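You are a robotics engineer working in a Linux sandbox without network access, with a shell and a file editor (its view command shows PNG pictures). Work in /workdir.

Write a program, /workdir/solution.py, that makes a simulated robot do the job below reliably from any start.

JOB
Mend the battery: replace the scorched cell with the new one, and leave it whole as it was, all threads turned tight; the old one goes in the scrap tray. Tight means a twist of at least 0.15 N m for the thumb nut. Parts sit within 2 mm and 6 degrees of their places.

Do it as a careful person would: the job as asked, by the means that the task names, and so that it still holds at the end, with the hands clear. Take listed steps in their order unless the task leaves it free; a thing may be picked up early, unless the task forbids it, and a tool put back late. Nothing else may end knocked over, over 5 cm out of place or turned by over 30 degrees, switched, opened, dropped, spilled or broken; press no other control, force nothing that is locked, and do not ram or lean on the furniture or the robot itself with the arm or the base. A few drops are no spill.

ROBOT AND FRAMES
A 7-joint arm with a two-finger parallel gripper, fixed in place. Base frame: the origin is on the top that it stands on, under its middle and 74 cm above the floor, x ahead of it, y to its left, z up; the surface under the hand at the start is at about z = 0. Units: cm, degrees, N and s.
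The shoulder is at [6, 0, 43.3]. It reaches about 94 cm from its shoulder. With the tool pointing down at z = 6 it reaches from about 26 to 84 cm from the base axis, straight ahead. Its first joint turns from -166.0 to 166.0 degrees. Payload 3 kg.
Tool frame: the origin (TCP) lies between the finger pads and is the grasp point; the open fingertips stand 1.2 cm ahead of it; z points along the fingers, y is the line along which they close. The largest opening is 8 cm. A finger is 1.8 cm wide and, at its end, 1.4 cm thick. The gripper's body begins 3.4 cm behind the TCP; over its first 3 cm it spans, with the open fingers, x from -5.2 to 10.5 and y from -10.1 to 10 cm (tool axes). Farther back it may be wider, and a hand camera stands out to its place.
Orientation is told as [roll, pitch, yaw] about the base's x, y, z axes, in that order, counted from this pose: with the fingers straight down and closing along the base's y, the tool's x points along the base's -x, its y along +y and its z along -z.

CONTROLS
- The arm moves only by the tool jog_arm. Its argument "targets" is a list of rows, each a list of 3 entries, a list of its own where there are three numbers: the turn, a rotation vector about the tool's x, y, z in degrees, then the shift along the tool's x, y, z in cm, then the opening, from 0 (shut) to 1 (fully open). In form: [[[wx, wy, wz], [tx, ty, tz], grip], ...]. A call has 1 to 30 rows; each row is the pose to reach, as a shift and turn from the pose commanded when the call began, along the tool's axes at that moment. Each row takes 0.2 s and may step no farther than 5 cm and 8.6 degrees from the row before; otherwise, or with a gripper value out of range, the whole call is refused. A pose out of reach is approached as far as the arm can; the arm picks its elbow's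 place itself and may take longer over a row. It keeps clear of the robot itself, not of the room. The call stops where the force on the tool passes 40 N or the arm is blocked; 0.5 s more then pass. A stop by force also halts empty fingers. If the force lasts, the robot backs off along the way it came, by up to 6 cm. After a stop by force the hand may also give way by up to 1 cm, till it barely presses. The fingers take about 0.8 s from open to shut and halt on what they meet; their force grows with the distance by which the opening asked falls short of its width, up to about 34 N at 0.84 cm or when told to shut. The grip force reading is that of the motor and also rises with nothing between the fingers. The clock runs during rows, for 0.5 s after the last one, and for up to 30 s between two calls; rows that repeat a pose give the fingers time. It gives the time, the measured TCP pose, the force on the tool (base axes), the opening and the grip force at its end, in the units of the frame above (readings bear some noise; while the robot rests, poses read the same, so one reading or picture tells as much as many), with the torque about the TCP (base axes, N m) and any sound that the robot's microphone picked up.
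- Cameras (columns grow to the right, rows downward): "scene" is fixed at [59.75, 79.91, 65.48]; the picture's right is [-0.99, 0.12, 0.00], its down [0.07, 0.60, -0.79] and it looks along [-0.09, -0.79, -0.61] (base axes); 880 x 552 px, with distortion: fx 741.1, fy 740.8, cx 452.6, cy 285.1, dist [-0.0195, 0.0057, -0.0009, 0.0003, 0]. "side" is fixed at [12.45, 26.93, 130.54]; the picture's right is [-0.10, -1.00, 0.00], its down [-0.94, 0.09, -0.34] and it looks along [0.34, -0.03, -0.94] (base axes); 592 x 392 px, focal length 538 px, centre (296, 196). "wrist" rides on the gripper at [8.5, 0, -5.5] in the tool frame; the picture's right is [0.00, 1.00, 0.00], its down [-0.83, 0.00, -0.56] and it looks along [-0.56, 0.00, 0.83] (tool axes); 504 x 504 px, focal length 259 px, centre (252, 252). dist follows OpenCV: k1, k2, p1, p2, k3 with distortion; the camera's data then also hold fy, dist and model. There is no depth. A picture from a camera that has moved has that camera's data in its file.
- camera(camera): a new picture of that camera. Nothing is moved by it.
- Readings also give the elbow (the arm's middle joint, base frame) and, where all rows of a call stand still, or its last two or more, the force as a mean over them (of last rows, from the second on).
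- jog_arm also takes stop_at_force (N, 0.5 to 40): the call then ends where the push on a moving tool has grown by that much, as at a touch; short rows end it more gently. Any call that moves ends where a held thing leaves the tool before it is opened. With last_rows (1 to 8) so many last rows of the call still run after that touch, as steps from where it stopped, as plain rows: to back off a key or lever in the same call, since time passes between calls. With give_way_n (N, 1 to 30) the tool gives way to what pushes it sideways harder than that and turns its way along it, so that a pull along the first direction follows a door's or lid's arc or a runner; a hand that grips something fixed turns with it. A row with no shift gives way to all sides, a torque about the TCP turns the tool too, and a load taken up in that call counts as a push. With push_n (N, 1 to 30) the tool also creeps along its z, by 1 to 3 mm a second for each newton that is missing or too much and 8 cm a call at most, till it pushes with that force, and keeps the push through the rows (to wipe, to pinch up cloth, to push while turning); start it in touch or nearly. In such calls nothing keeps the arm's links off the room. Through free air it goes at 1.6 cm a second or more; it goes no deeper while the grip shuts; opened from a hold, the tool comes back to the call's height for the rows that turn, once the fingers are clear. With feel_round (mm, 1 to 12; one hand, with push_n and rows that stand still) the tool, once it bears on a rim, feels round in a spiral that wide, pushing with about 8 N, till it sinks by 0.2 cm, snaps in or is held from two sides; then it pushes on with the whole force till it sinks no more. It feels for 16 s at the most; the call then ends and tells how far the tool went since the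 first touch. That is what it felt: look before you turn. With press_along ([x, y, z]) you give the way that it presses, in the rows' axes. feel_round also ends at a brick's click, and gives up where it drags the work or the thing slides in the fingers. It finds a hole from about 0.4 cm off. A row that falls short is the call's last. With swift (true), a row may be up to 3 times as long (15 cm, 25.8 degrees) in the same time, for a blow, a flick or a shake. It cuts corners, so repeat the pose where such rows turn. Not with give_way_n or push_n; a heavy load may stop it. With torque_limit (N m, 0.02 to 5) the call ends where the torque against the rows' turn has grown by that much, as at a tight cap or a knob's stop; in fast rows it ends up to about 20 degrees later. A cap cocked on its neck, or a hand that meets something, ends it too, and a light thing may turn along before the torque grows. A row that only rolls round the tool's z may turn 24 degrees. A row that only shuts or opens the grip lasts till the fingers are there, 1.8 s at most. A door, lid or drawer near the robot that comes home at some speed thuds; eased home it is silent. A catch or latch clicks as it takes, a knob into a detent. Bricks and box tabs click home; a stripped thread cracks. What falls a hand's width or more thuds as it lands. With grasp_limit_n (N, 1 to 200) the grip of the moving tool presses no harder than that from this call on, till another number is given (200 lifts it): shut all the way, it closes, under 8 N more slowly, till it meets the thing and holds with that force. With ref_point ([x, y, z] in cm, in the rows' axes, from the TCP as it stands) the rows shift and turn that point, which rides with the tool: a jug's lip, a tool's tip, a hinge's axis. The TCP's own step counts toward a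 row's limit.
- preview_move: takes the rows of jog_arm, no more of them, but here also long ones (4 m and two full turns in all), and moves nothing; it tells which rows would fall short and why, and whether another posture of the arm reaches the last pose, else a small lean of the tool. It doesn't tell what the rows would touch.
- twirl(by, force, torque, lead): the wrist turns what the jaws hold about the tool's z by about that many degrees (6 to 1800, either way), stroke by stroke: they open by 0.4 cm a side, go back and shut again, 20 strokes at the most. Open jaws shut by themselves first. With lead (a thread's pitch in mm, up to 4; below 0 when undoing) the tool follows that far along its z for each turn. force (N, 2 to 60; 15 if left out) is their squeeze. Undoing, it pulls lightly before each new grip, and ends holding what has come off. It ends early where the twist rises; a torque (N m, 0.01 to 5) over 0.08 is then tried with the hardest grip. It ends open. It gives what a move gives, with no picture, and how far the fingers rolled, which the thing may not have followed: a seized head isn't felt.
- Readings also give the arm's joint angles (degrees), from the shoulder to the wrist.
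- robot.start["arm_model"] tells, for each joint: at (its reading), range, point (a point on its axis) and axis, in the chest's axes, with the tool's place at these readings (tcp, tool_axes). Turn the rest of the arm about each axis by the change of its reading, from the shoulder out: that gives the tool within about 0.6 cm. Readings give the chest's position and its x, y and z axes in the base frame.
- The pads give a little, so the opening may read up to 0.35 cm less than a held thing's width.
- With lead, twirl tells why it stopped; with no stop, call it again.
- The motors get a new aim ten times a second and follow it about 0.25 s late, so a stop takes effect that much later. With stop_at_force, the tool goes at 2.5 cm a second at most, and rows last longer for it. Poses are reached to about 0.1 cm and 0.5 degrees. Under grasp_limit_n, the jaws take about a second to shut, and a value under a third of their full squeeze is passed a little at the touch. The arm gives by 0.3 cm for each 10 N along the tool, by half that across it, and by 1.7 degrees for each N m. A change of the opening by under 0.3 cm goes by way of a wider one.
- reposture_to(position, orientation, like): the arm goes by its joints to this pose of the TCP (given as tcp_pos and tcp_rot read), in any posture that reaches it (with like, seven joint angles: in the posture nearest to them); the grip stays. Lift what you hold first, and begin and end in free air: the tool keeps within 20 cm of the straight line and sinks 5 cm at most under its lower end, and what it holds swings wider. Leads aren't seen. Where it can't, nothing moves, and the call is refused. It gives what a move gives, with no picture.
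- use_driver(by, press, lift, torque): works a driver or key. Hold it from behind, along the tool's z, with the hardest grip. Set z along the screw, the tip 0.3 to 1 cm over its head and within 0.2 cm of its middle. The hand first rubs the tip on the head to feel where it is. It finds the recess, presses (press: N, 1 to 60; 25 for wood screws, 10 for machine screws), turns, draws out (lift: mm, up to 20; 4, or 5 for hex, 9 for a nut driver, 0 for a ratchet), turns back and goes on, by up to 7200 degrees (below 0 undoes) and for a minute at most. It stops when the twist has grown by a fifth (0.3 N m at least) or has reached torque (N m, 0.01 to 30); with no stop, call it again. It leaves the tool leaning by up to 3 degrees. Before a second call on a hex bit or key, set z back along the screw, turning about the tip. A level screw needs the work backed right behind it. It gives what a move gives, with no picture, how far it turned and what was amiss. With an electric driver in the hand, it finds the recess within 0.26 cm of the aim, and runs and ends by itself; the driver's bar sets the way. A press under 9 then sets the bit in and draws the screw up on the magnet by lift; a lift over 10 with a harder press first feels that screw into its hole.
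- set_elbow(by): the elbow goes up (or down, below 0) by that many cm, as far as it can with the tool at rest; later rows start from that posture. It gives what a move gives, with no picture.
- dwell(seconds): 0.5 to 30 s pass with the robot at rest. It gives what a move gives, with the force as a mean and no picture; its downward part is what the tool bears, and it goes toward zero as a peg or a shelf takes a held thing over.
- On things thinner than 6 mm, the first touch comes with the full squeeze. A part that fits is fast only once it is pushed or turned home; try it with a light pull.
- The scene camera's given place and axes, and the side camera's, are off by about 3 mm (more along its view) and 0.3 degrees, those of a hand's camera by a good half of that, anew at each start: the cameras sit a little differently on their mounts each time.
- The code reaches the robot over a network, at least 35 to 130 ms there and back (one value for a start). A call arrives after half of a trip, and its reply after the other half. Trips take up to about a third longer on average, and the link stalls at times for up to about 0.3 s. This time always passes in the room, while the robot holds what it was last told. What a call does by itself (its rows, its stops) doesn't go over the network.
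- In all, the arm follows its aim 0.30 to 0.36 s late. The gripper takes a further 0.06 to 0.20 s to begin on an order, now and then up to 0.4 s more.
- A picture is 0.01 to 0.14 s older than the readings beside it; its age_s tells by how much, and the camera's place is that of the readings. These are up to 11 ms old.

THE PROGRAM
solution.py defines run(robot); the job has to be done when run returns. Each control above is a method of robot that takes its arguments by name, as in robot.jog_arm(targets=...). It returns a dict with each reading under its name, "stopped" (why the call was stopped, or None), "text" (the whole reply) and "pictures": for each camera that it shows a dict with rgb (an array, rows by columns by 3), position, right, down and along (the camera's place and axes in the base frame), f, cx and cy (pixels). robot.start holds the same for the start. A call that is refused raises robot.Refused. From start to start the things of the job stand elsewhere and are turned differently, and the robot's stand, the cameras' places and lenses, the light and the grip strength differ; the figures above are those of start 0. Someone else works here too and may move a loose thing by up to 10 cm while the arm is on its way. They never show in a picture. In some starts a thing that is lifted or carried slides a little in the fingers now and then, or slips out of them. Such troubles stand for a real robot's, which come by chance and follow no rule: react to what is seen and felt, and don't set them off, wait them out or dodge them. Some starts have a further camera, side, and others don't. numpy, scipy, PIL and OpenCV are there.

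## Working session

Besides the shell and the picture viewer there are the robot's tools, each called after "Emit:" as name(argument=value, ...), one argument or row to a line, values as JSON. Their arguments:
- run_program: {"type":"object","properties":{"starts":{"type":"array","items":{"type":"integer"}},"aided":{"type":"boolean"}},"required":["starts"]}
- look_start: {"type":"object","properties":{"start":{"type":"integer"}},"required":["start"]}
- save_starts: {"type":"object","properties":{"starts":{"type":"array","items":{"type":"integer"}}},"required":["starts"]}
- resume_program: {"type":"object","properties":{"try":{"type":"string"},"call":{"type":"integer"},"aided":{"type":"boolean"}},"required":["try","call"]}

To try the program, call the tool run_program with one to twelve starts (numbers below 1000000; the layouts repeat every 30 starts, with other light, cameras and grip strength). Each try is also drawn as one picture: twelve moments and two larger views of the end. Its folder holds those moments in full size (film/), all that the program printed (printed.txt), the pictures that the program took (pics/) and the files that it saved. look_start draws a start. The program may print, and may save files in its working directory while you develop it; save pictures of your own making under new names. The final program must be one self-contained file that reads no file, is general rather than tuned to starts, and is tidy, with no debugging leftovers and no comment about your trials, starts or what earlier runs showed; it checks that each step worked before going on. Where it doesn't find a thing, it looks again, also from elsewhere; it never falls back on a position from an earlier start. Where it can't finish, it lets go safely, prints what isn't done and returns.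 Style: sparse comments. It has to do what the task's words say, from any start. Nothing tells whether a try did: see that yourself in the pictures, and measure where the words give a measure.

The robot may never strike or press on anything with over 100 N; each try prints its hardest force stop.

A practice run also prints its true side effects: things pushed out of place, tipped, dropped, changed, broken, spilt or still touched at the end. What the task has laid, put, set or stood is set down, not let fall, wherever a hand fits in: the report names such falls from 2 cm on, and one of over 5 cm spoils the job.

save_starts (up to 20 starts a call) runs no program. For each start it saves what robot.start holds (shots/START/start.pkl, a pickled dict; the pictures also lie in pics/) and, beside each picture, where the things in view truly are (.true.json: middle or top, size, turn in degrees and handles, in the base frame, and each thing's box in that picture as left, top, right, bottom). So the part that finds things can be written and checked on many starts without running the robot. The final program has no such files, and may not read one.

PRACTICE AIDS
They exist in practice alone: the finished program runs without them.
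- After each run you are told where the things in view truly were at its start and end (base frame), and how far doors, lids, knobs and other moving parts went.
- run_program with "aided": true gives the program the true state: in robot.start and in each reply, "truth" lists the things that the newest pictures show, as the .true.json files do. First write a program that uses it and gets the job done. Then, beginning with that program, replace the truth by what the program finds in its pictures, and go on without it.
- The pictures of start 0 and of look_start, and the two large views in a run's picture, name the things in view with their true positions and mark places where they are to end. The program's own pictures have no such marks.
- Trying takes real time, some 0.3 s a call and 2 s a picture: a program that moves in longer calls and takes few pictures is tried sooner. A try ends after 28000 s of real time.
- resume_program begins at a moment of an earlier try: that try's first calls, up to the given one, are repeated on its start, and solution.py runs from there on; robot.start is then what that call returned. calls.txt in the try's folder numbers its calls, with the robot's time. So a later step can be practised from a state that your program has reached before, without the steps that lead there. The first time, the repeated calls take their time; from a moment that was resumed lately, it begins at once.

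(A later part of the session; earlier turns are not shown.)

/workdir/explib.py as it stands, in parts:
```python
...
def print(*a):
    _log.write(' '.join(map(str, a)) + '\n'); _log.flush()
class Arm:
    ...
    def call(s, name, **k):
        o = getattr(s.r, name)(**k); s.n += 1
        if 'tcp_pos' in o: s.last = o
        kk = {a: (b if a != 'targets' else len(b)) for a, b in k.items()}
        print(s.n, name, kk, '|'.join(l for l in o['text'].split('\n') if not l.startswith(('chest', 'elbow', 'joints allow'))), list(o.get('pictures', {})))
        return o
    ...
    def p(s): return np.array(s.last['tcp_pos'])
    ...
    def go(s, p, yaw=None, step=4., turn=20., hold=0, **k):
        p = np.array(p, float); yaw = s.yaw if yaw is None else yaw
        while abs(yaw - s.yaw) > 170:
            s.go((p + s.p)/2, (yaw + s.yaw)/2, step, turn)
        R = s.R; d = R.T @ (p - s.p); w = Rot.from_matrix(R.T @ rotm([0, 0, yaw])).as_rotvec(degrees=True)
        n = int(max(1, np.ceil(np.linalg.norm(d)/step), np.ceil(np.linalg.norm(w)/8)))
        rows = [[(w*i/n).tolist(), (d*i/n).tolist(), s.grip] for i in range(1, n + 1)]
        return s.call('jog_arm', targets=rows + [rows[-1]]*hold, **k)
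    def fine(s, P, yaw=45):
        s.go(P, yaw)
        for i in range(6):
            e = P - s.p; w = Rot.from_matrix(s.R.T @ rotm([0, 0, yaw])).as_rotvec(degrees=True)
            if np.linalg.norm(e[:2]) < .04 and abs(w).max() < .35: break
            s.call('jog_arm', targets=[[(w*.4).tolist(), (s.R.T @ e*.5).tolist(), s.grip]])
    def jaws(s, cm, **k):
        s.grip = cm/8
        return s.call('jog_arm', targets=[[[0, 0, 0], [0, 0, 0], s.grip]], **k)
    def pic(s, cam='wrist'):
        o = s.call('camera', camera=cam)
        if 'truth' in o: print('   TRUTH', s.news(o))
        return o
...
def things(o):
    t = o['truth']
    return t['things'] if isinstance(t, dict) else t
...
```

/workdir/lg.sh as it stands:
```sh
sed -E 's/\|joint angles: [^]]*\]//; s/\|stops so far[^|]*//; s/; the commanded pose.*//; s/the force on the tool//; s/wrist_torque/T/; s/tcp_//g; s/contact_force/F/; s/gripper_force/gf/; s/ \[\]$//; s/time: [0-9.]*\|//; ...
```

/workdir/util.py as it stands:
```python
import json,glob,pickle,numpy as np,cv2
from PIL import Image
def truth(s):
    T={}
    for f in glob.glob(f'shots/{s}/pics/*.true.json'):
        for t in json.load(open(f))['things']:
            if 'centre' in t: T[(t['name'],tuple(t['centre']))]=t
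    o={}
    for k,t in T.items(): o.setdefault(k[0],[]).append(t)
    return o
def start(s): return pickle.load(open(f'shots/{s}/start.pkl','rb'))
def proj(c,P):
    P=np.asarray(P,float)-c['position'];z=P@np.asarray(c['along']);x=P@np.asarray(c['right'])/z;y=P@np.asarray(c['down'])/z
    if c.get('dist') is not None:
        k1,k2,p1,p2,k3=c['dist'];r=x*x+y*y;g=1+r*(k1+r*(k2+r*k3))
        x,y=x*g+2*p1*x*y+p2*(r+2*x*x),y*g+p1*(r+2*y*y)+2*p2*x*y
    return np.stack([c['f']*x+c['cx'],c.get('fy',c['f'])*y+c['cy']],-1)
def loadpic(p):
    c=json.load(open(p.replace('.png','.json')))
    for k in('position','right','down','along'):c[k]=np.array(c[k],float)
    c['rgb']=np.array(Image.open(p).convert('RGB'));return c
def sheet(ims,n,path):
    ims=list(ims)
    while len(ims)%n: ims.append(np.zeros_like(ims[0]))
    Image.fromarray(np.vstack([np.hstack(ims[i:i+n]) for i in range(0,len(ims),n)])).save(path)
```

View /workdir/view/a.png

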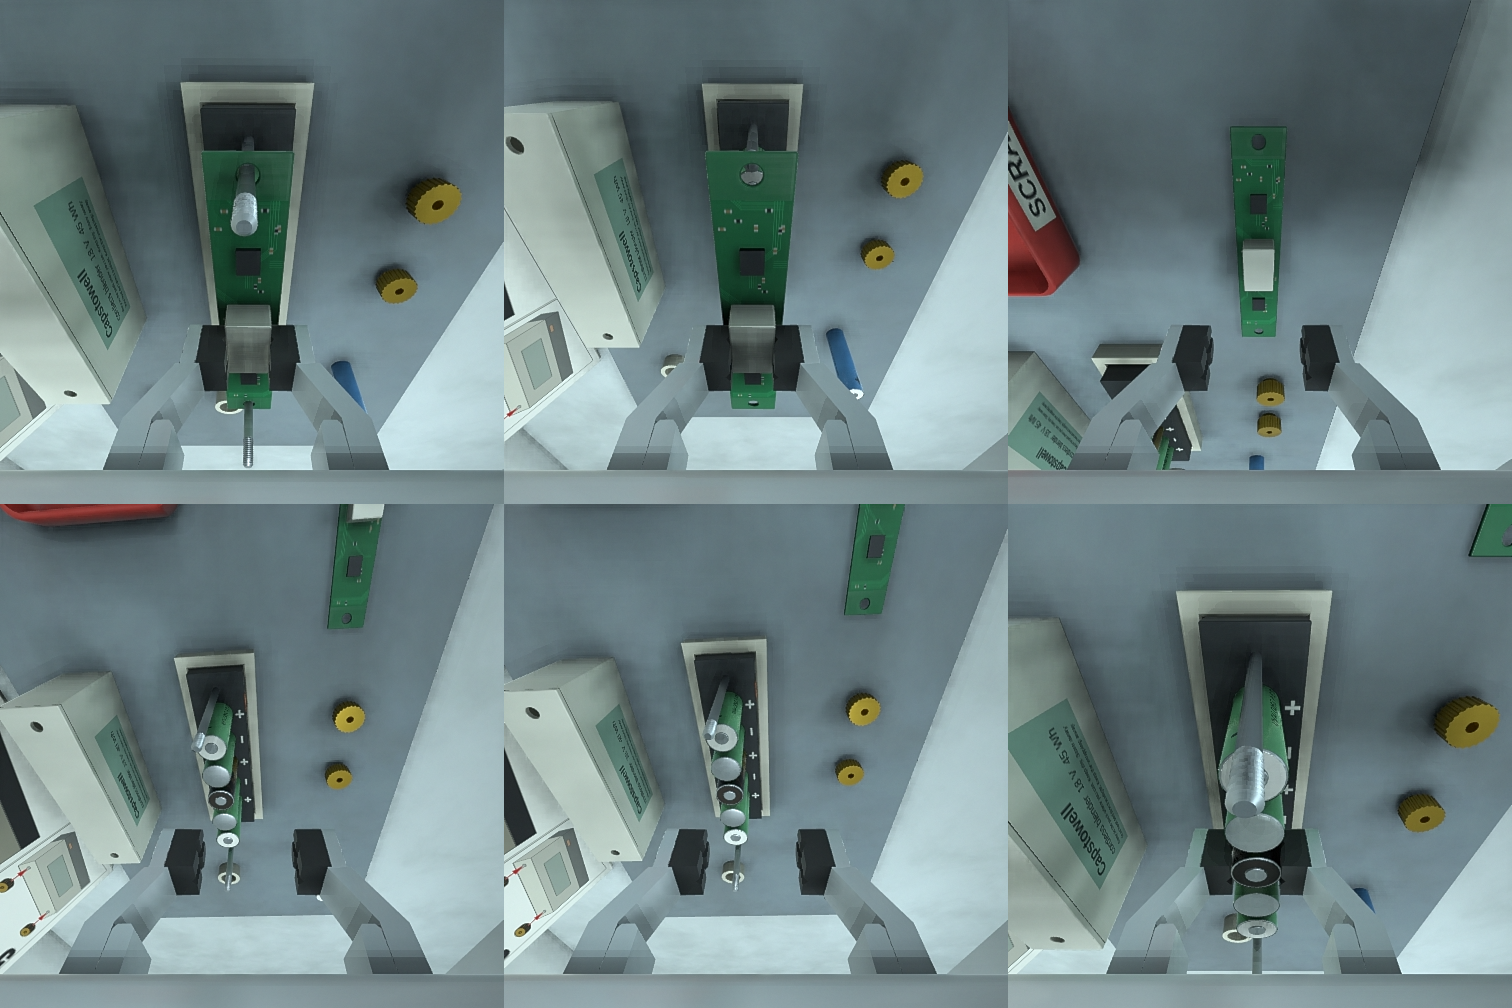

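```bash
cd /workdir; cat explib.py > solution.py; cat >> solution.py <<'E'
def run(robot):
    a = Arm(robot); C = np.array([49.07, 14.5, 0])
    a.jaws(3.5); a.fine(C + Z*9.9); a.jaws(0); a.pic()
    a.go(C + Z*14, stop_at_force=6); a.pic()
    PP = P = C + U*3 + V*14.5
    a.go(P + Z*14, 45); a.go(P + Z*5); a.go(P + Z*2.5, stop_at_force=3); PP = a.p; a.jaws(3); a.go(P + Z*8); a.pic(); a.go(P + Z*16); a.pic()
    a.go(C + Z*16, 45); a.pic(); a.go(C + Z*14 - V*2, -45); a.pic(); a.go(C + Z*14, 45); a.pic()
    a.fine(C + Z*8.0); a.pic(); a.jaws(0); a.pic(); a.go(C + Z*18.5, stop_at_force=8); a.pic()
    P = np.array([37.5, -4.2, 0])
    a.go(P + Z*18.5); a.go(P + Z*9.5); a.go(P + Z*7, stop_at_force=3); a.pic(); a.jaws(4); a.go(P + Z*16); a.pic()
    a.go(C + Z*16 + U*8, 45); a.pic()
    P = np.array([52.95, 30.5, 0])
    a.go(P + Z*14); a.pic(); a.fine(P + Z*7.6); a.pic(); a.jaws(0); a.go(P + Z*18.5); a.pic()
    a.fine(C + Z*18.5); a.fine(C + Z*15); a.pic(); a.go(C + Z*10.5, stop_at_force=3); a.fine(C + Z*10.4); a.pic(); a.go(C + Z*7.6, stop_at_force=4); a.pic()
    a.jaws(3); a.go(C + Z*14); a.pic()
    a.go(PP + Z*11); a.go(PP + Z*2); a.fine(PP); a.jaws(0); a.pic(); a.go(PP + Z*11); a.go(C + Z*14); a.fine(C + Z*13.2); a.pic()
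    a.go(C + Z*9.6, stop_at_force=3); a.pic()
    if a.p[2] > 10.2: return
    a.jaws(3); a.go(C + Z*14); a.jaws(6); a.pic()
    P = np.array([56.17, 7.48, 0])
    a.go(P + Z*14); a.go(P + Z*8.0); a.fine(P + Z*6.7); a.pic(); a.jaws(0); a.pic(); a.go(P + Z*17.5); a.go(C + Z*17.5); a.fine(C + Z*17); a.pic()
    a.go(C + Z*10.6, stop_at_force=3); a.fine(C + Z*10.6); a.pic(); a.go(C + Z*8.7, stop_at_force=4); a.pic()
    if a.p[2] > 9.3: return
    a.jaws(6); a.go(C + Z*15); a.jaws(3.6); a.pic()
    P = np.array([40.0, 19.5, 0])
    a.go(P + Z*15, -45); a.go(P + Z*6); a.go(P + Z*2.8, stop_at_force=4); a.fine(P + Z*2.8, -45); a.pic(); a.jaws(0); a.pic(); a.go(P + Z*15)
    N = C - U*6.2
    a.go(N + Z*15, 45); a.fine(N + Z*13); a.pic(); a.go(N + Z*11.7, stop_at_force=4); a.pic()
    for i in range(5):
        o = a.call('twirl', by=1800, force=30, lead=.8, torque=.25); a.pic()
        if o['stopped']: break
E
```

```text
(no output)
```

Emit:
resume_program(
  try="005_start1",
  call=87,
  aided=true,
)

```text
start 1: the program ran to its end; ended at 555 s after 100 calls; force stops 0; side effects: pack contacts is still touched; picture: runs/008_start1/film.png
truly, at the start (base frame, cm): new cell middle [53.0, 30.5, 4.7], turned -14.0 degrees; pack cover middle [49.1, 14.5, 7.0], turned -135.0 degrees; thumb nut middle [53.5, 18.9, 11.0], turned -135.0 degrees; thumb nut middle [44.8, 10.1, 11.0], turned -135.0 degrees; pack scrap top [37.5, -4.2, 1.8], turned -135.0 degrees; scrap tray middle [37.5, -4.2, 2.7], turned -135.0 degrees; leaflet middle [68.5, -6.1, 13.3], turned -135.0 degrees; cell holder middle [49.1, 14.5, 6.3], turned -135.0 degrees; grey work board middle [49.1, 14.5, 1.4], turned -135.0 degrees
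truly, at the end (base frame, cm): battery cell middle [52.1, 17.5, 5.1], turned -135.0 degrees; battery cell middle [50.6, 16.0, 5.1], turned -135.0 degrees; new cell middle [49.0, 14.4, 5.1], turned -14.0 degrees; battery cell middle [47.5, 13.0, 5.1], turned -135.0 degrees; battery cell middle [46.0, 11.5, 5.1], turned -135.0 degrees; contact plate middle [49.0, 14.4, 10.0], turned -135.0 degrees; pack cover middle [56.2, 7.5, 4.6], turned -135.0 degrees; thumb nut middle [44.4, 23.8, 2.1], turned 38.0 degrees; thumb nut middle [40.0, 19.5, 2.1], turned 29.0 degrees; scorched cell middle [37.4, -4.2, 5.1], turned -135.0 degrees; pack scrap top [37.5, -4.2, 1.8], turned -135.0 degrees; cell holder middle [49.1, 14.5, 6.3], turned -135.0 degrees; grey work board middle [49.1, 14.5, 1.4], turned -135.0 degrees; scrap tray middle [37.5, -4.2, 2.7], turned -135.0 degrees; leaflet middle [68.5, -6.1, 13.3], turned -135.0 degrees
```

```bash
cd /workdir; tail -1 runs/008_start1/calls.txt; bash lg.sh runs/008_start1/log.txt | grep -E "TRUTH|stop|twirl|dwell|reach" | tail -n +3; ls runs/008_start1/pics/*png | wc -l
```

```text
187 554.9 s camera
   TRUTH (contact plate [49.0 14.5 13.0] [13.6 2.4 1.3] -135.0 1 [12.2 13.7])
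15  stop_at_force: 3} pos: [40.95 26.94 3.04]|rot: [0.0 0.0 45.0]|F: [1.1 -0.2 0.7]|T: [0.02 -0.05 0.03]|opening: 1.48|gf: 44.0|stopped in row 1:  changed by as much as was asked
   TRUTH (contact plate [40.9 26.9 2.1] [13.6 2.4 1.3] -135.0 0 [1.4 2.7])
   TRUTH (scorched cell [49.1 14.5 5.1] [1.8 1.8 6.5] -135.0 1 [1.8 8.3])
37  stop_at_force: 8} pos: [49.04 14.51 18.38]|rot: [0.1 0.3 45.0]|F: [-0.3 0.4 -0.7]|T: [-0.01 -0.03 -0.03]|opening: 1.7|gf: 43.8
   TRUTH (scorched cell [49.0 14.5 15.4] [1.8 1.8 6.5] -135.0 1 [12.2 18.7])
41  stop_at_force: 3} pos: [37.45 -4.15 7.98]|rot: [-0.2 0.0 44.8]|F: [-0.5 0.2 1.2]|T: [-0.01 -0.03 -0.05]|opening: 1.7|gf: 44.2|stopped in row 1:  changed by as much as was asked
   TRUTH (scorched cell [37.5 -4.1 5.1] [1.8 1.8 6.5] -135.0 0 [1.8 8.3])
   TRUTH (scorched cell [37.4 -4.2 5.1] [1.8 1.8 6.5] -135.0 0 [1.8 8.3])
   TRUTH (new cell [53.0 30.4 15.6] [1.8 1.8 6.5] -14.0 0 [12.3 18.8])
   TRUTH (new cell [49.1 14.5 12.0] [1.8 1.8 6.5] -14.0 0 [8.8 15.3])
69  stop_at_force: 3} pos: [49.02 14.45 10.46]|rot: [0.0 -0.1 45.0]|F: [-0.2 -0.2 -0.2]|T: [0.02 -0.01 -0.01]|opening: 1.72|gf: 44.0
   TRUTH (new cell [49.0 14.5 7.4] [1.8 1.8 6.5] -14.0 0 [4.2 10.7])
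78  stop_at_force: 4} pos: [49.06 14.49 8.01]|rot: [0.0 0.5 45.0]|F: [0.6 0.5 1.1]|T: [-0.01 -0.02 0.0]|opening: 1.72|gf: 43.7|stopped in row 1:  changed by as much as was asked
   TRUTH (new cell [49.1 14.5 5.1] [1.8 1.8 6.5] -14.0 0 [1.8 8.3])
   TRUTH (new cell [49.0 14.5 5.1] [1.8 1.8 6.5] -14.0 0 [1.8 8.3])
   TRUTH (contact plate [49.0 14.4 12.1] [13.6 2.4 1.3] -135.0 0 [11.5 12.8])
99  stop_at_force: 3} pos: [49.11 14.49 10.97]|rot: [0.1 0.0 45.0]|F: [0.1 0.4 -0.7]|T: [0.04 0.0 -0.02]|opening: 1.51|gf: 43.9|stopped in row 1:  changed by as much as was asked
   TRUTH (new cell [49.0 14.4 5.1] [1.8 1.8 6.5] -14.0 0 [1.8 8.3]) (contact plate [49.0 14.4 10.0] [13.6 2.4 1.3] -135.0 0 [9.3 10.6])
24
```

```bash
cd /workdir; cat explib.py > solution.py; cat >> solution.py <<'E'
def run(robot):
    a = Arm(robot); C = np.array([49.07, 14.5, 0])
    for i in range(4):
        a.go(C + Z*9.6, 45, stop_at_force=5)
        if a.p[2] < 10.1: break
    a.pic()
    if a.p[2] > 10.2: return
    a.jaws(3); a.go(C + Z*14); a.jaws(6); a.pic()
    P = np.array([56.17, 7.48, 0])
    a.go(P + Z*14); a.go(P + Z*8.0); a.fine(P + Z*6.7); a.pic(); a.jaws(0); a.pic(); a.go(P + Z*17.5); a.go(C + Z*17.5); a.fine(C + Z*17); a.pic()
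    a.go(C + Z*10.6, stop_at_force=3); a.fine(C + Z*10.6); a.pic()
    for i in range(3):
        a.go(C + Z*8.7, stop_at_force=5); a.pic()
        if a.p[2] < 9.3: break
    if a.p[2] > 9.3: return
    a.jaws(6); a.go(C + Z*15); a.jaws(3.6); a.pic()
    P = np.array([40.0, 19.5, 0])
    a.go(P + Z*15, -45); a.go(P + Z*6); a.go(P + Z*2.8, stop_at_force=4); a.fine(P + Z*2.8, -45); a.pic(); a.jaws(0); a.pic(); a.go(P + Z*15)
    N = C - U*6.2
    a.go(N + Z*15, 45); a.fine(N + Z*13); a.pic(); a.go(N + Z*11.7, stop_at_force=4); a.pic()
    for i in range(5):
        o = a.call('twirl', by=1800, force=30, lead=.8, torque=.25); a.pic()
        print('STOPPED', o['stopped'], list(o))
        if 'stopped' in o['text']: break
E
```

```text
(no output)
```

Emit:
resume_program(
  try="008_start1",
  call=187,
  aided=true,
)

```text
start 1: the program ran to its end; ended at 768 s after 53 calls; force stops 0; side effects: none; picture: runs/009_start1/film.png
truly, at the start (base frame, cm): new cell middle [53.0, 30.5, 4.7], turned -14.0 degrees; pack cover middle [49.1, 14.5, 7.0], turned -135.0 degrees; thumb nut middle [53.5, 18.9, 11.0], turned -135.0 degrees; thumb nut middle [44.8, 10.1, 11.0], turned -135.0 degrees; pack scrap top [37.5, -4.2, 1.8], turned -135.0 degrees; scrap tray middle [37.5, -4.2, 2.7], turned -135.0 degrees; leaflet middle [68.5, -6.1, 13.3], turned -135.0 degrees; cell holder middle [49.1, 14.5, 6.3], turned -135.0 degrees; grey work board middle [49.1, 14.5, 1.4], turned -135.0 degrees
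truly, at the end (base frame, cm): battery cell middle [52.1, 17.5, 5.1], turned -135.0 degrees; new cell middle [49.1, 14.4, 5.1], turned -14.0 degrees; contact plate middle [49.0, 14.4, 9.0], turned -135.0 degrees; pack cover middle [49.1, 14.5, 7.0], turned -135.0 degrees; thumb nut middle [44.4, 23.8, 2.1], turned 38.0 degrees; thumb nut middle [44.7, 10.1, 11.0], turned 83.0 degrees; scorched cell middle [37.4, -4.2, 5.1], turned -135.0 degrees; pack scrap top [37.5, -4.2, 1.8], turned -135.0 degrees; cell holder middle [49.1, 14.4, 6.3], turned -135.0 degrees; grey work board middle [49.1, 14.5, 1.4], turned -135.0 degrees; scrap tray middle [37.5, -4.2, 2.7], turned -135.0 degrees; leaflet middle [68.5, -6.1, 13.3], turned -135.0 degrees
```

```bash
cd /workdir; tail -1 runs/009_start1/calls.txt; bash lg.sh runs/009_start1/log.txt | grep -E "TRUTH|stop|twirl|dwell|reach" | grep -v "battery cell.*leaflet"; grep twirl -B1 runs/009_start1/calls.txt | tail -8
```

```text
240 767.7 s camera
1  stop_at_force: 5} pos: [49.1 14.52 9.96]|rot: [0.0 0.1 45.0]|F: [0.4 -0.4 1.4]|T: [0.01 -0.02 0.02]|opening: 1.49|gf: 43.6|stopped in row 1:  changed by as much as was asked
   TRUTH (pack cover [56.2 7.5 4.7] [14.8 3.8 6.5] -135.0 0 [1.4 7.9])
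   TRUTH (pack cover [49.1 14.5 14.9] [14.8 3.8 6.5] -135.0 0 [11.7 18.2])
24  stop_at_force: 3} pos: [49.08 14.57 10.68]|rot: [0.0 0.2 45.0]|F: [1.1 0.5 -1.0]|T: [-0.01 0.0 0.01]|opening: 3.69|gf: 44.3
   TRUTH (pack cover [49.1 14.5 8.6] [14.8 3.8 6.5] -135.0 0 [5.3 11.8])
29  stop_at_force: 5} pos: [49.04 14.55 9.08]|rot: [0.0 0.0 45.1]|F: [0.2 -0.7 0.8]|T: [0.06 -0.08 -0.03]|opening: 3.69|gf: 43.8|stopped in row 1:  changed by as much as was asked
   TRUTH (pack cover [49.1 14.6 7.0] [14.8 3.8 6.5] -135.0 0 [3.8 10.3])
37  stop_at_force: 4} pos: [40.02 19.61 2.76]|rot: [-0.1 0.1 -45.0]|F: [0.3 -0.3 -0.5]|T: [0.04 -0.01 -0.01]|opening: 3.62|gf: 0.1
   TRUTH (thumb nut [44.7 10.1 12.3] [2.3 2.3 1.4] 119.0 1 [11.5 13.0])
46  stop_at_force: 4} pos: [44.66 10.09 12.22]|rot: [0.1 0.2 45.2]|F: [-0.1 -1.0 0.7]|T: [-0.02 -0.03 -0.05]|opening: 2.11|gf: 43.6|stopped in row 1:  changed by as much as was asked
   TRUTH (battery cell [52.1 17.6 5.1] [1.8 1.8 6.5] -135.0 0 [1.8 8.3]) (new cell [49.0 14.5 5.1] [1.8 1.8 6.5] -14.0 0 [1.8 8.3]) (thumb nut [44.7 10.1 11.5] [2.3 2.3 1.4] 119.0 0 [10.8 12.2])
48 twirl {by: 1800 force: 30 lead: 0.8 torque: 0.25} pos: [44.71 10.08 11.86]|rot: [0.2 0.5 -134.8]|F: [-0.9 1.1 -0.5]|mean force: [-0.01 -0.02 0.01]|T: [0.01 -0.01 -0.02]|opening: 3.44|gf: 0.1|fingers rolled: 1080.0|strokes: 7
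   TRUTH (battery cell [47.6 12.9 5.1] [1.8 1.8 6.5] -135.0 180 [1.8 8.3]) (battery cell [46.0 11.4 5.1] [1.8 1.8 6.5] -135.0 0 [1.8 8.3]) (contact plate [49.0 14.4 9.0] [13.6 2.4 1.3] -135.0 0 [8.3 9.6]) (pack cover [49.1 14.5 7.0] [14.8 3.8 6.5] -135.0 0 [3.8 10.3]) (thumb nut [44.7 10.1 11.2] [2.3 2.3 1.4] 120.0 0 [10.5 11.9])
STOPPED None [stopped text time pos rot F mean force T opening gf joint angles elbow chest position chest axes stops so far fingers rolled strokes truth pictures]
50 twirl {by: 1800 force: 30 lead: 0.8 torque: 0.25} pos: [44.72 10.06 11.72]|rot: [0.5 0.2 -135.6]|F: [-0.3 -0.4 0.2]|mean force: [-0.02 -0.12 0.07]|T: [-0.04 0.03 0.0]|opening: 3.44|gf: 0.0|fingers rolled: 900.0|strokes: 6
   TRUTH (battery cell [52.2 17.5 5.1] [1.8 1.8 6.5] -135.0 0 [1.8 8.3]) (battery cell [46.1 11.4 5.1] [1.8 1.8 6.5] -135.0 0 [1.8 8.3]) (contact plate [49.1 14.4 9.0] [13.6 2.4 1.3] -135.0 0 [8.3 9.6]) (thumb nut [44.7 10.1 11.0] [2.3 2.3 1.4] -61.0 0 [10.3 11.7]) (cell holder [49.1 14.4 6.3] [14.8 3.8 9.8] -135.0 0 [1.4 11.2])
STOPPED None [stopped text time pos rot F mean force T opening gf joint angles elbow chest position chest axes stops so far fingers rolled strokes truth pictures]
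52 twirl {by: 1800 force: 30 lead: 0.8 torque: 0.25} pos: [44.68 10.08 11.62]|rot: [0.0 -0.4 5.7]|F: [-0.5 0.0 -0.5]|mean force: [0.05 0.22 -0.02]|T: [0.01 0.0 -0.01]|opening: 3.44|gf: 0.0|fingers rolled: 204.0|strokes: 4|stopped: the twist at the wrist rose to the torque asked for
   TRUTH (battery cell [47.6 13.0 5.1] [1.8 1.8 6.5] -135.0 180 [1.8 8.3]) (thumb nut [44.7 10.1 11.0] [2.3 2.3 1.4] 83.0 0 [10.3 11.7])
STOPPED the twist at the wrist rose to the torque asked for [stopped text time pos rot F mean force T opening gf joint angles elbow chest position chest axes stops so far fingers rolled strokes truth pictures]
51 407.5 s twirl
--
234 603.9 s camera
235 669.1 s twirl
236 669.2 s camera
237 732.7 s twirl
238 732.9 s camera
239 767.5 s twirl
```

```bash
cd /workdir; cat explib.py > solution.py; cat >> solution.py <<'E'
def run(robot):
    a = Arm(robot)
    C = np.array([t for t in things(robot.start) if t['name'] == 'pack cover'][0]['centre']); C[2] = 0
    a.go(C + Z*30 - U*7, 45); a.pic()
    a.go(C + Z*16, 45); a.pic()
    a.go(C + Z*15 - V*3, -45); a.pic(); a.pic('scene')
    a.go(C + Z*28, -45); a.pic()
    a.go(C + Z*28, 135); a.pic()
    a.go(C + Z*15 + V*3, 135); a.pic(); a.pic('scene')
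    a.go(C + Z*16, 205); a.pic(); a.pic('scene')
    a.go(C + Z*14 + U*8, 45); a.pic(); a.pic('scene')
E
```

```text
(no output)
```

Emit:
run_program(
  starts=[4,10,15,20,22,27],
  aided=true,
)

```text
start 4: the program ran to its end; ended at 25 s after 21 calls; force stops 0; side effects: none; picture: runs/010_start4/film.png
truly, at the start (base frame, cm): new cell middle [50.3, 22.1, 4.7], turned -65.0 degrees; pack cover middle [56.2, 21.6, 7.0], turned -135.0 degrees; thumb nut middle [60.6, 26.0, 11.0], turned -135.0 degrees; thumb nut middle [51.8, 17.2, 11.0], turned -135.0 degrees; pack scrap top [44.4, 11.0, 1.8], turned 34.0 degrees; cell holder middle [56.2, 21.6, 6.3], turned -135.0 degrees; grey work board middle [56.2, 21.6, 1.4], turned -135.0 degrees; scrap tray middle [44.4, 11.0, 2.7], turned 34.0 degrees; leaflet middle [76.0, 1.8, 13.3], turned -135.0 degrees
truly, at the end (base frame, cm): new cell middle [50.3, 22.1, 4.7], turned -65.0 degrees; pack cover middle [56.2, 21.6, 7.0], turned -135.0 degrees; thumb nut middle [60.6, 26.0, 11.0], turned -135.0 degrees; thumb nut middle [51.8, 17.2, 11.0], turned -135.0 degrees; pack scrap top [44.4, 11.0, 1.8], turned 34.0 degrees; cell holder middle [56.2, 21.6, 6.3], turned -135.0 degrees; grey work board middle [56.2, 21.6, 1.4], turned -135.0 degrees; scrap tray middle [44.4, 11.0, 2.7], turned 34.0 degrees; leaflet middle [76.0, 1.8, 13.3], turned -135.0 degrees

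start 10: the program ran to its end; ended at 26 s after 21 calls; force stops 0; side effects: none; picture: runs/010_start10/film.png
truly, at the start (base frame, cm): new cell middle [78.2, 36.9, 4.7], turned -106.0 degrees; pack cover middle [59.7, 25.1, 7.0], turned -135.0 degrees; thumb nut middle [64.1, 29.5, 11.0], turned -135.0 degrees; thumb nut middle [55.4, 20.7, 11.0], turned -135.0 degrees; pack scrap top [62.3, 13.7, 1.8], turned 60.0 degrees; scrap tray middle [62.3, 13.7, 2.7], turned 60.0 degrees; leaflet middle [79.1, 3.9, 13.3], turned -136.0 degrees; cell holder middle [59.7, 25.1, 6.3], turned -135.0 degrees; grey work board middle [59.7, 25.1, 1.4], turned -135.0 degrees
truly, at the end (base frame, cm): new cell middle [78.2, 36.9, 4.7], turned -106.0 degrees; pack cover middle [59.7, 25.1, 7.0], turned -135.0 degrees; thumb nut middle [64.1, 29.5, 11.0], turned -135.0 degrees; thumb nut middle [55.4, 20.7, 11.0], turned -135.0 degrees; pack scrap top [62.3, 13.7, 1.8], turned 60.0 degrees; cell holder middle [59.7, 25.1, 6.3], turned -135.0 degrees; grey work board middle [59.7, 25.1, 1.4], turned -135.0 degrees; scrap tray middle [62.3, 13.7, 2.7], turned 60.0 degrees; leaflet middle [79.1, 3.9, 13.3], turned -136.0 degrees

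start 15: the program ran to its end; ended at 25 s after 21 calls; force stops 0; side effects: none; picture: runs/010_start15/film.png
truly, at the start (base frame, cm): new cell middle [56.4, 19.6, 4.7], turned 135.0 degrees; pack cover middle [45.6, 18.0, 7.0], turned -135.0 degrees; thumb nut middle [50.0, 22.4, 11.0], turned -135.0 degrees; thumb nut middle [41.2, 13.7, 11.0], turned -135.0 degrees; pack scrap top [33.9, -0.7, 1.8], turned -135.0 degrees; leaflet middle [65.4, -1.7, 13.3], turned -135.0 degrees; scrap tray middle [33.9, -0.7, 2.7], turned -135.0 degrees; cell holder middle [45.6, 18.0, 6.3], turned -135.0 degrees; grey work board middle [45.6, 18.0, 1.4], turned -135.0 degrees
truly, at the end (base frame, cm): new cell middle [56.4, 19.6, 4.7], turned 135.0 degrees; pack cover middle [45.6, 18.0, 7.0], turned -135.0 degrees; thumb nut middle [50.0, 22.4, 11.0], turned -135.0 degrees; thumb nut middle [41.2, 13.7, 11.0], turned -135.0 degrees; pack scrap top [33.9, -0.7, 1.8], turned -135.0 degrees; cell holder middle [45.6, 18.0, 6.3], turned -135.0 degrees; grey work board middle [45.6, 18.0, 1.4], turned -135.0 degrees; leaflet middle [65.4, -1.7, 13.3], turned -135.0 degrees; scrap tray middle [33.9, -0.7, 2.7], turned -135.0 degrees

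start 20: the program ran to its end; ended at 25 s after 21 calls; force stops 0; side effects: none; picture: runs/010_start20/film.png
truly, at the start (base frame, cm): new cell middle [63.5, 12.3, 4.7], turned 178.0 degrees; pack cover middle [66.8, 25.1, 7.0], turned -135.0 degrees; thumb nut middle [71.2, 29.5, 11.0], turned -135.0 degrees; thumb nut middle [62.4, 20.7, 11.0], turned -135.0 degrees; pack scrap top [55.2, 6.4, 1.8], turned -135.0 degrees
truly, at the end (base frame, cm): new cell middle [63.5, 12.3, 4.7], turned 178.0 degrees; pack cover middle [66.8, 25.1, 7.0], turned -135.0 degrees; thumb nut middle [71.2, 29.5, 11.0], turned -135.0 degrees; thumb nut middle [62.4, 20.7, 11.0], turned -135.0 degrees; pack scrap top [55.2, 6.4, 1.8], turned -135.0 degrees; cell holder middle [66.8, 25.1, 6.3], turned -135.0 degrees; grey work board middle [66.8, 25.1, 1.4], turned -135.0 degrees; leaflet middle [86.4, 5.3, 13.3], turned -135.0 degrees; scrap tray middle [55.2, 6.4, 2.7], turned -135.0 degrees

start 22: the program ran to its end; ended at 24 s after 21 calls; force stops 0; side effects: none; picture: runs/010_start22/film.png
truly, at the start (base frame, cm): new cell middle [46.5, 32.4, 4.7], turned 83.0 degrees; pack cover middle [59.8, 32.2, 7.0], turned -135.0 degrees; thumb nut middle [64.1, 36.6, 11.0], turned -135.0 degrees; thumb nut middle [55.4, 27.8, 11.0], turned -135.0 degrees; pack scrap top [69.2, 27.4, 1.8], turned -126.0 degrees; leaflet middle [79.5, 12.4, 13.3], turned -135.0 degrees; cell holder middle [59.8, 32.2, 6.3], turned -135.0 degrees; scrap tray middle [69.2, 27.4, 2.7], turned -126.0 degrees; grey work board middle [59.8, 32.2, 1.4], turned -135.0 degrees
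truly, at the end (base frame, cm): new cell middle [46.5, 32.4, 4.7], turned 83.0 degrees; pack cover middle [59.8, 32.2, 7.0], turned -135.0 degrees; thumb nut middle [64.1, 36.6, 11.0], turned -135.0 degrees; thumb nut middle [55.4, 27.8, 11.0], turned -135.0 degrees; pack scrap top [69.2, 27.4, 1.8], turned -126.0 degrees; cell holder middle [59.8, 32.2, 6.3], turned -135.0 degrees; grey work board middle [59.8, 32.2, 1.4], turned -135.0 degrees; scrap tray middle [69.2, 27.4, 2.7], turned -126.0 degrees; leaflet middle [79.5, 12.4, 13.3], turned -135.0 degrees

start 27: the program ran to its end; ended at 26 s after 21 calls; force stops 0; side effects: none; picture: runs/010_start27/film.png
truly, at the start (base frame, cm): new cell middle [66.8, 33.2, 4.7], turned -117.0 degrees; pack cover middle [52.7, 25.1, 7.0], turned -135.0 degrees; thumb nut middle [57.1, 29.5, 11.0], turned -135.0 degrees; thumb nut middle [48.3, 20.7, 11.0], turned -135.0 degrees; pack scrap top [41.0, 6.4, 1.8], turned -135.0 degrees
truly, at the end (base frame, cm): new cell middle [66.8, 33.2, 4.7], turned -117.0 degrees; pack cover middle [52.7, 25.1, 7.0], turned -135.0 degrees; thumb nut middle [57.1, 29.5, 11.0], turned -135.0 degrees; thumb nut middle [48.3, 20.7, 11.0], turned -135.0 degrees; pack scrap top [41.0, 6.4, 1.8], turned -135.0 degrees; cell holder middle [52.7, 25.1, 6.3], turned -135.0 degrees; grey work board middle [52.7, 25.1, 1.4], turned -135.0 degrees; leaflet middle [72.4, 4.6, 13.3], turned -136.0 degrees; scrap tray middle [41.0, 6.4, 2.7], turned -135.0 degrees
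```

```bash
cd /workdir; ls runs; grep -l reach runs/01*/log.txt; for d in runs/01*; do stat -c %y $d/log.txt; done
```

```text
003_start1
004_start1
005_start1
006_start1
007_start1
008_start1
009_start1
010_start10
010_start15
010_start20
010_start22
010_start27
010_start4
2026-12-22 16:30:37.666625687 +0000
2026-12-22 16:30:15.454624626 +0000
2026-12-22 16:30:18.842624788 +0000
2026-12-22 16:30:18.854624788 +0000
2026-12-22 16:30:38.362625721 +0000
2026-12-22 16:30:18.978624794 +0000
```

```bash
cd /workdir; cat > hv.py <<'E'
from util import *
from scipy.spatial.transform import Rotation as Rot
import re,itertools
R0=np.diag([-1.,1,-1])
BOX=[((-2.0,-10.2,-6.0),(2.0,10.2,-3.6)),((-3.2,-10.4,-10.4),(3.2,10.4,-6)),((-6.9,-2,-11.5),(-3,2,-6.5)),((-5.2,-1.2,-6.5),(-3,1.2,-3.6)),((7,-2,-9),(11.5,2,-4.6))]
def draw(c,p,yaw,S=4):
    R=Rot.from_euler('z',yaw,degrees=True).as_matrix()@R0
    q=proj(c,p+R@[2,0,-7]);w=int(14*c['f']/np.linalg.norm(p-c['position']));x0,y0=int(q[0])-w,int(q[1])-w;S=500/(2*w)
    im=np.array(Image.fromarray(c['rgb']).crop((x0,y0,x0+2*w,y0+2*w)).resize((500,500),Image.LANCZOS))
    im=((im/255.)**.7*255).astype(np.uint8)
    for lo,hi in BOX:
        V=np.array(list(itertools.product(*zip(lo,hi))));Q=((proj(c,p+V@R.T)-[x0,y0])*S).astype(int)
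        for i in range(8):
            for b in(1,2,4):
                if not i&b: cv2.line(im,tuple(Q[i].tolist()),tuple(Q[i|b].tolist()),(255,0,0),1)
    return im
ims=[]
for s in (12,8,7):
    d=start(s);ims.append(draw(d['pictures']['scene'],np.array(d['tcp_pos']),0))
L=open('runs/010_start4/log.txt').read().split('\n');fs=sorted(glob.glob('runs/010_start4/pics/*scene.png'))[1:];k=0
for l in L:
    m=re.search(r'tcp_pos: (\[.*?\])\|tcp_rot: (\[.*?\])',l)
    if m:p=np.array(eval(m[1]));y=eval(m[2])[2]
    if "'scene'" in l:
        if k<3: ims.append(draw(loadpic(fs[k]),p,y))
        k+=1
sheet(ims,3,'view/a.png')
E
python3 hv.py
```

```text
(no output)
```

View /workdir/view/a.png

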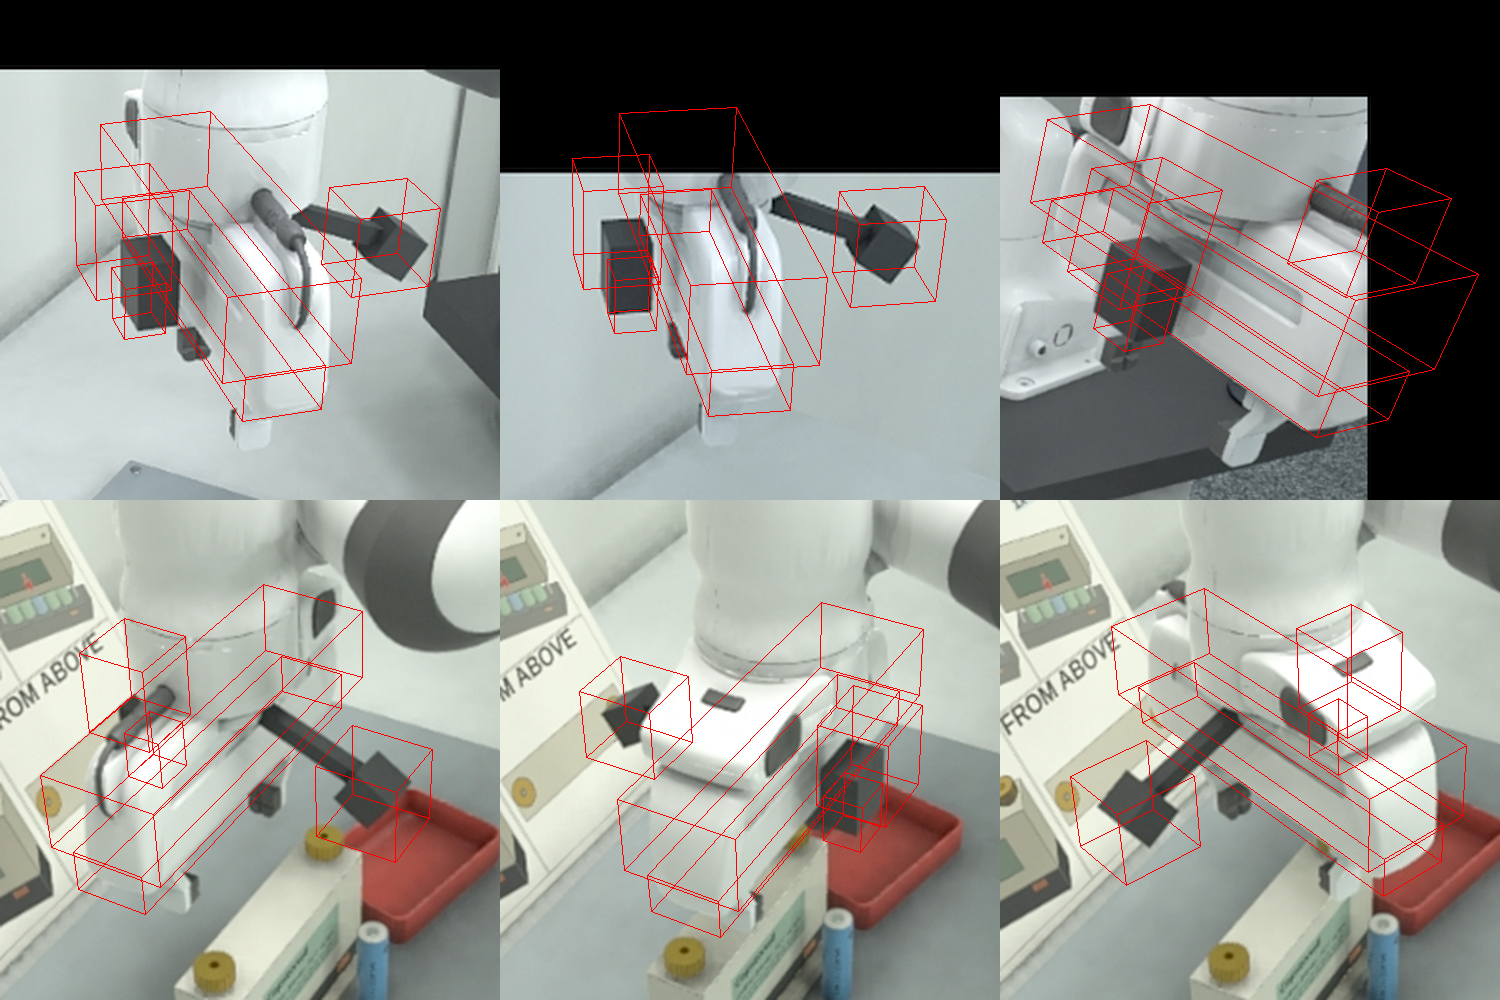

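```bash
cd /workdir; cat > col.py <<'E'
from util import *
U = np.array([1, 1, 0])/2**.5; V = np.array([-1, 1, 0])/2**.5; Z = np.array([0, 0, 1.])
def ch(x):
    x=np.log(np.asarray(x,float)+6);return np.stack([x[...,0]-x[...,1],x[...,2]-x[...,1],x[...,1]],-1)
def white(c,wrist):
    if wrist: return np.median(ch(c['rgb'][492:,100:400]).reshape(-1,3),0)
    L=ch(c['rgb'][::4,::4]).reshape(-1,3);L=L[c['rgb'][::4,::4].reshape(-1,3).max(1)<250];return np.median(L[L[:,2]>np.percentile(L[:,2],50)],0)
def at(c,P):
    u,v=np.round(proj(c,P)).astype(int);return np.median(ch(c['rgb'][v-1:v+2,u-1:u+2]).reshape(-1,3),0)
for cam in('scene','side'):
  D={}
  for s in range(30):
    c=start(s)['pictures'][cam];T=truth(s);C=np.array(T['pack cover'][0]['centre']);C[2]=0;w=white(c,0)
    P={'mat':C+V*13+Z*1.4+U*8,'cover':C+Z*10.3,'nut':C+U*6.2+V*.7+Z*11.6,'cell':T['new cell'][0]['centre']}
    if 'scrap tray' in T:P['tray']=T['scrap tray'][0]['centre']
    for k,p in P.items():D.setdefault(k,[]).append(at(c,p)-w)
  for k,v in D.items():print(cam,k,np.round(np.nanpercentile(v,[15,50,85],axis=0).T,2).tolist())
for s in (4,10,15,20,22,27):
    fs=sorted(glob.glob(f'runs/010_start{s}/pics/*wrist.png'));T=truth(s);C=np.array(T['pack cover'][0]['centre']);C[2]=0
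    for f in (fs[1],fs[3]):
        c=loadpic(f);w=white(c,1)
        print(s,np.round(w,2),{k:np.round(at(c,p)-w,2).tolist() for k,p in {'mat':C+V*7+Z*1.4+U*2,'cover':C+Z*10.3,'side':C+V*1.9+U*6+Z*7,'nut':C+U*6.2+V*.7+Z*11.7,'cell':T['new cell'][0]['centre']}.items()})
ims=[]
for f in ['runs/005_start1/pics/089_wrist.png','runs/005_start1/pics/096_wrist.png']+[sorted(glob.glob('runs/008_start1/pics/*wrist.png'))[i] for i in (6,10,11,17)]:
    c=loadpic(f);L=ch(cv2.GaussianBlur(c['rgb'],(0,0),.7))-white(c,1)
    ims+=[c['rgb'],np.clip(np.stack([128+L[...,0]*300,128+0*L[...,0],128+L[...,1]*500],-1),0,255).astype(np.uint8)]
sheet([cv2.resize(i,(420,420),interpolation=cv2.INTER_AREA) for i in ims],4,'view/a.png')
E
python3 col.py 2>/dev/null | tr -d ",'"
```

```text
scene mat [[-0.06 -0.05 -0.04] [0.04 0.05 0.05] [-0.37 -0.31 -0.27]]
scene cover [[0.03 0.03 0.04] [-0.05 -0.04 -0.03] [0.11 0.14 0.19]]
scene nut [[0.19 0.22 0.22] [-0.92 -0.88 -0.63] [-0.69 -0.52 -0.41]]
scene cell [[-0.5 -0.46 -0.38] [0.29 0.31 0.32] [-0.8 -0.69 -0.58]]
scene tray [[0.88 0.99 1.03] [-0.09 -0.06 -0.05] [-1.2 -1.11 -0.9]]
side mat [[-0.05 -0.04 -0.04] [0.04 0.04 0.05] [-0.38 -0.32 -0.29]]
side cover [[0.04 0.04 0.04] [-0.05 -0.05 -0.04] [0.1 0.16 0.19]]
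side nut [[0.09 0.2 0.22] [-0.77 -0.62 -0.28] [-0.32 -0.2 0.23]]
side cell [[-0.39 -0.31 -0.03] [0.04 0.24 0.27] [-0.74 -0.54 -0.28]]
side tray [[0.75 0.86 0.92] [-0.06 -0.04 -0.02] [-1.07 -0.98 -0.75]]
4 [-0.06 -0.1   5.12] {mat: [-0.02 0.04 -0.13] cover: [0.05 -0.04 0.4] side: [0.03 -0.01 0.21] nut: [0.24 -0.92 -0.09] cell: [-0.25 0.21 -0.64]}
4 [-0.05 -0.09  5.27] {mat: [-0.02 0.03 -0.37] cover: [0.04 -0.05 0.17] side: [0.01 -0.05 0.03] nut: [0.24 -0.96 -0.38] cell: [0.02 -0.01 0.02]}
10 [-0.03 -0.11  5.  ] {mat: [-0.01 0.04 -0.13] cover: [0.06 -0.04 0.38] side: [0.06 -0.04 0.4] nut: [0.25 -0.95 -0.11] cell: [-0.4 0.29 -0.44]}
10 [-0.04 -0.1   5.12] {mat: [-0.01 0.03 -0.34] cover: [0.06 -0.06 0.17] side: [0.02 -0.06 0.02] nut: [0.25 -0.98 -0.4] cell: [nan nan nan]}
15 [-0.13  0.02  4.98] {mat: [-0.03 0.04 -0.08] cover: [0.04 -0.05 0.42] side: [0.04 -0.03 0.41] nut: [0.19 -0.63 -0.06] cell: [-0.48 0.3 -0.37]}
15 [-0.14  0.02  5.09] {mat: [-0.03 0.05 -0.36] cover: [0.05 -0.05 0.18] side: [0.02 -0.05 0.03] nut: [0.24 -0.96 -0.35] cell: [-0.47 0.3 -0.62]}
20 [-0.08  0.01  4.99] {mat: [-0.04 0.03 -0.19] cover: [0.03 -0.06 0.32] side: [0.04 -0.06 0.33] nut: [0.23 -0.94 -0.19] cell: [-0.0 0.03 0.32]}
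20 [-0.08  0.01  5.03] {mat: [-0.04 0.04 -0.32] cover: [0.04 -0.06 0.13] side: [0.02 -0.06 0.07] nut: [0.23 -0.97 -0.44] cell: [0.01 -0.04 -0.43]}
22 [-0.05 -0.01  5.11] {mat: [-0.03 0.03 -0.07] cover: [0.05 -0.04 0.39] side: [0.01 -0.01 0.08] nut: [0.21 -0.67 -0.08] cell: [-0.3 0.24 -0.46]}
22 [-0.06 -0.01  5.25] {mat: [-0.03 0.02 -0.32] cover: [0.05 -0.06 0.13] side: [0.03 -0.06 0.08] nut: [0.24 -0.97 -0.38] cell: [-0.02 0.0 -0.23]}
27 [-0.11  0.01  4.9 ] {mat: [-0.04 0.04 -0.02] cover: [0.04 -0.05 0.46] side: [0.05 -0.04 0.48] nut: [0.23 -0.94 -0.04] cell: [-0.48 0.29 -0.28]}
27 [-0.12  0.01  5.08] {mat: [-0.03 0.04 -0.31] cover: [0.05 -0.05 0.18] side: [0.01 -0.06 0.13] nut: [0.24 -0.99 -0.36] cell: [-0.43 0.3 -0.53]}
```

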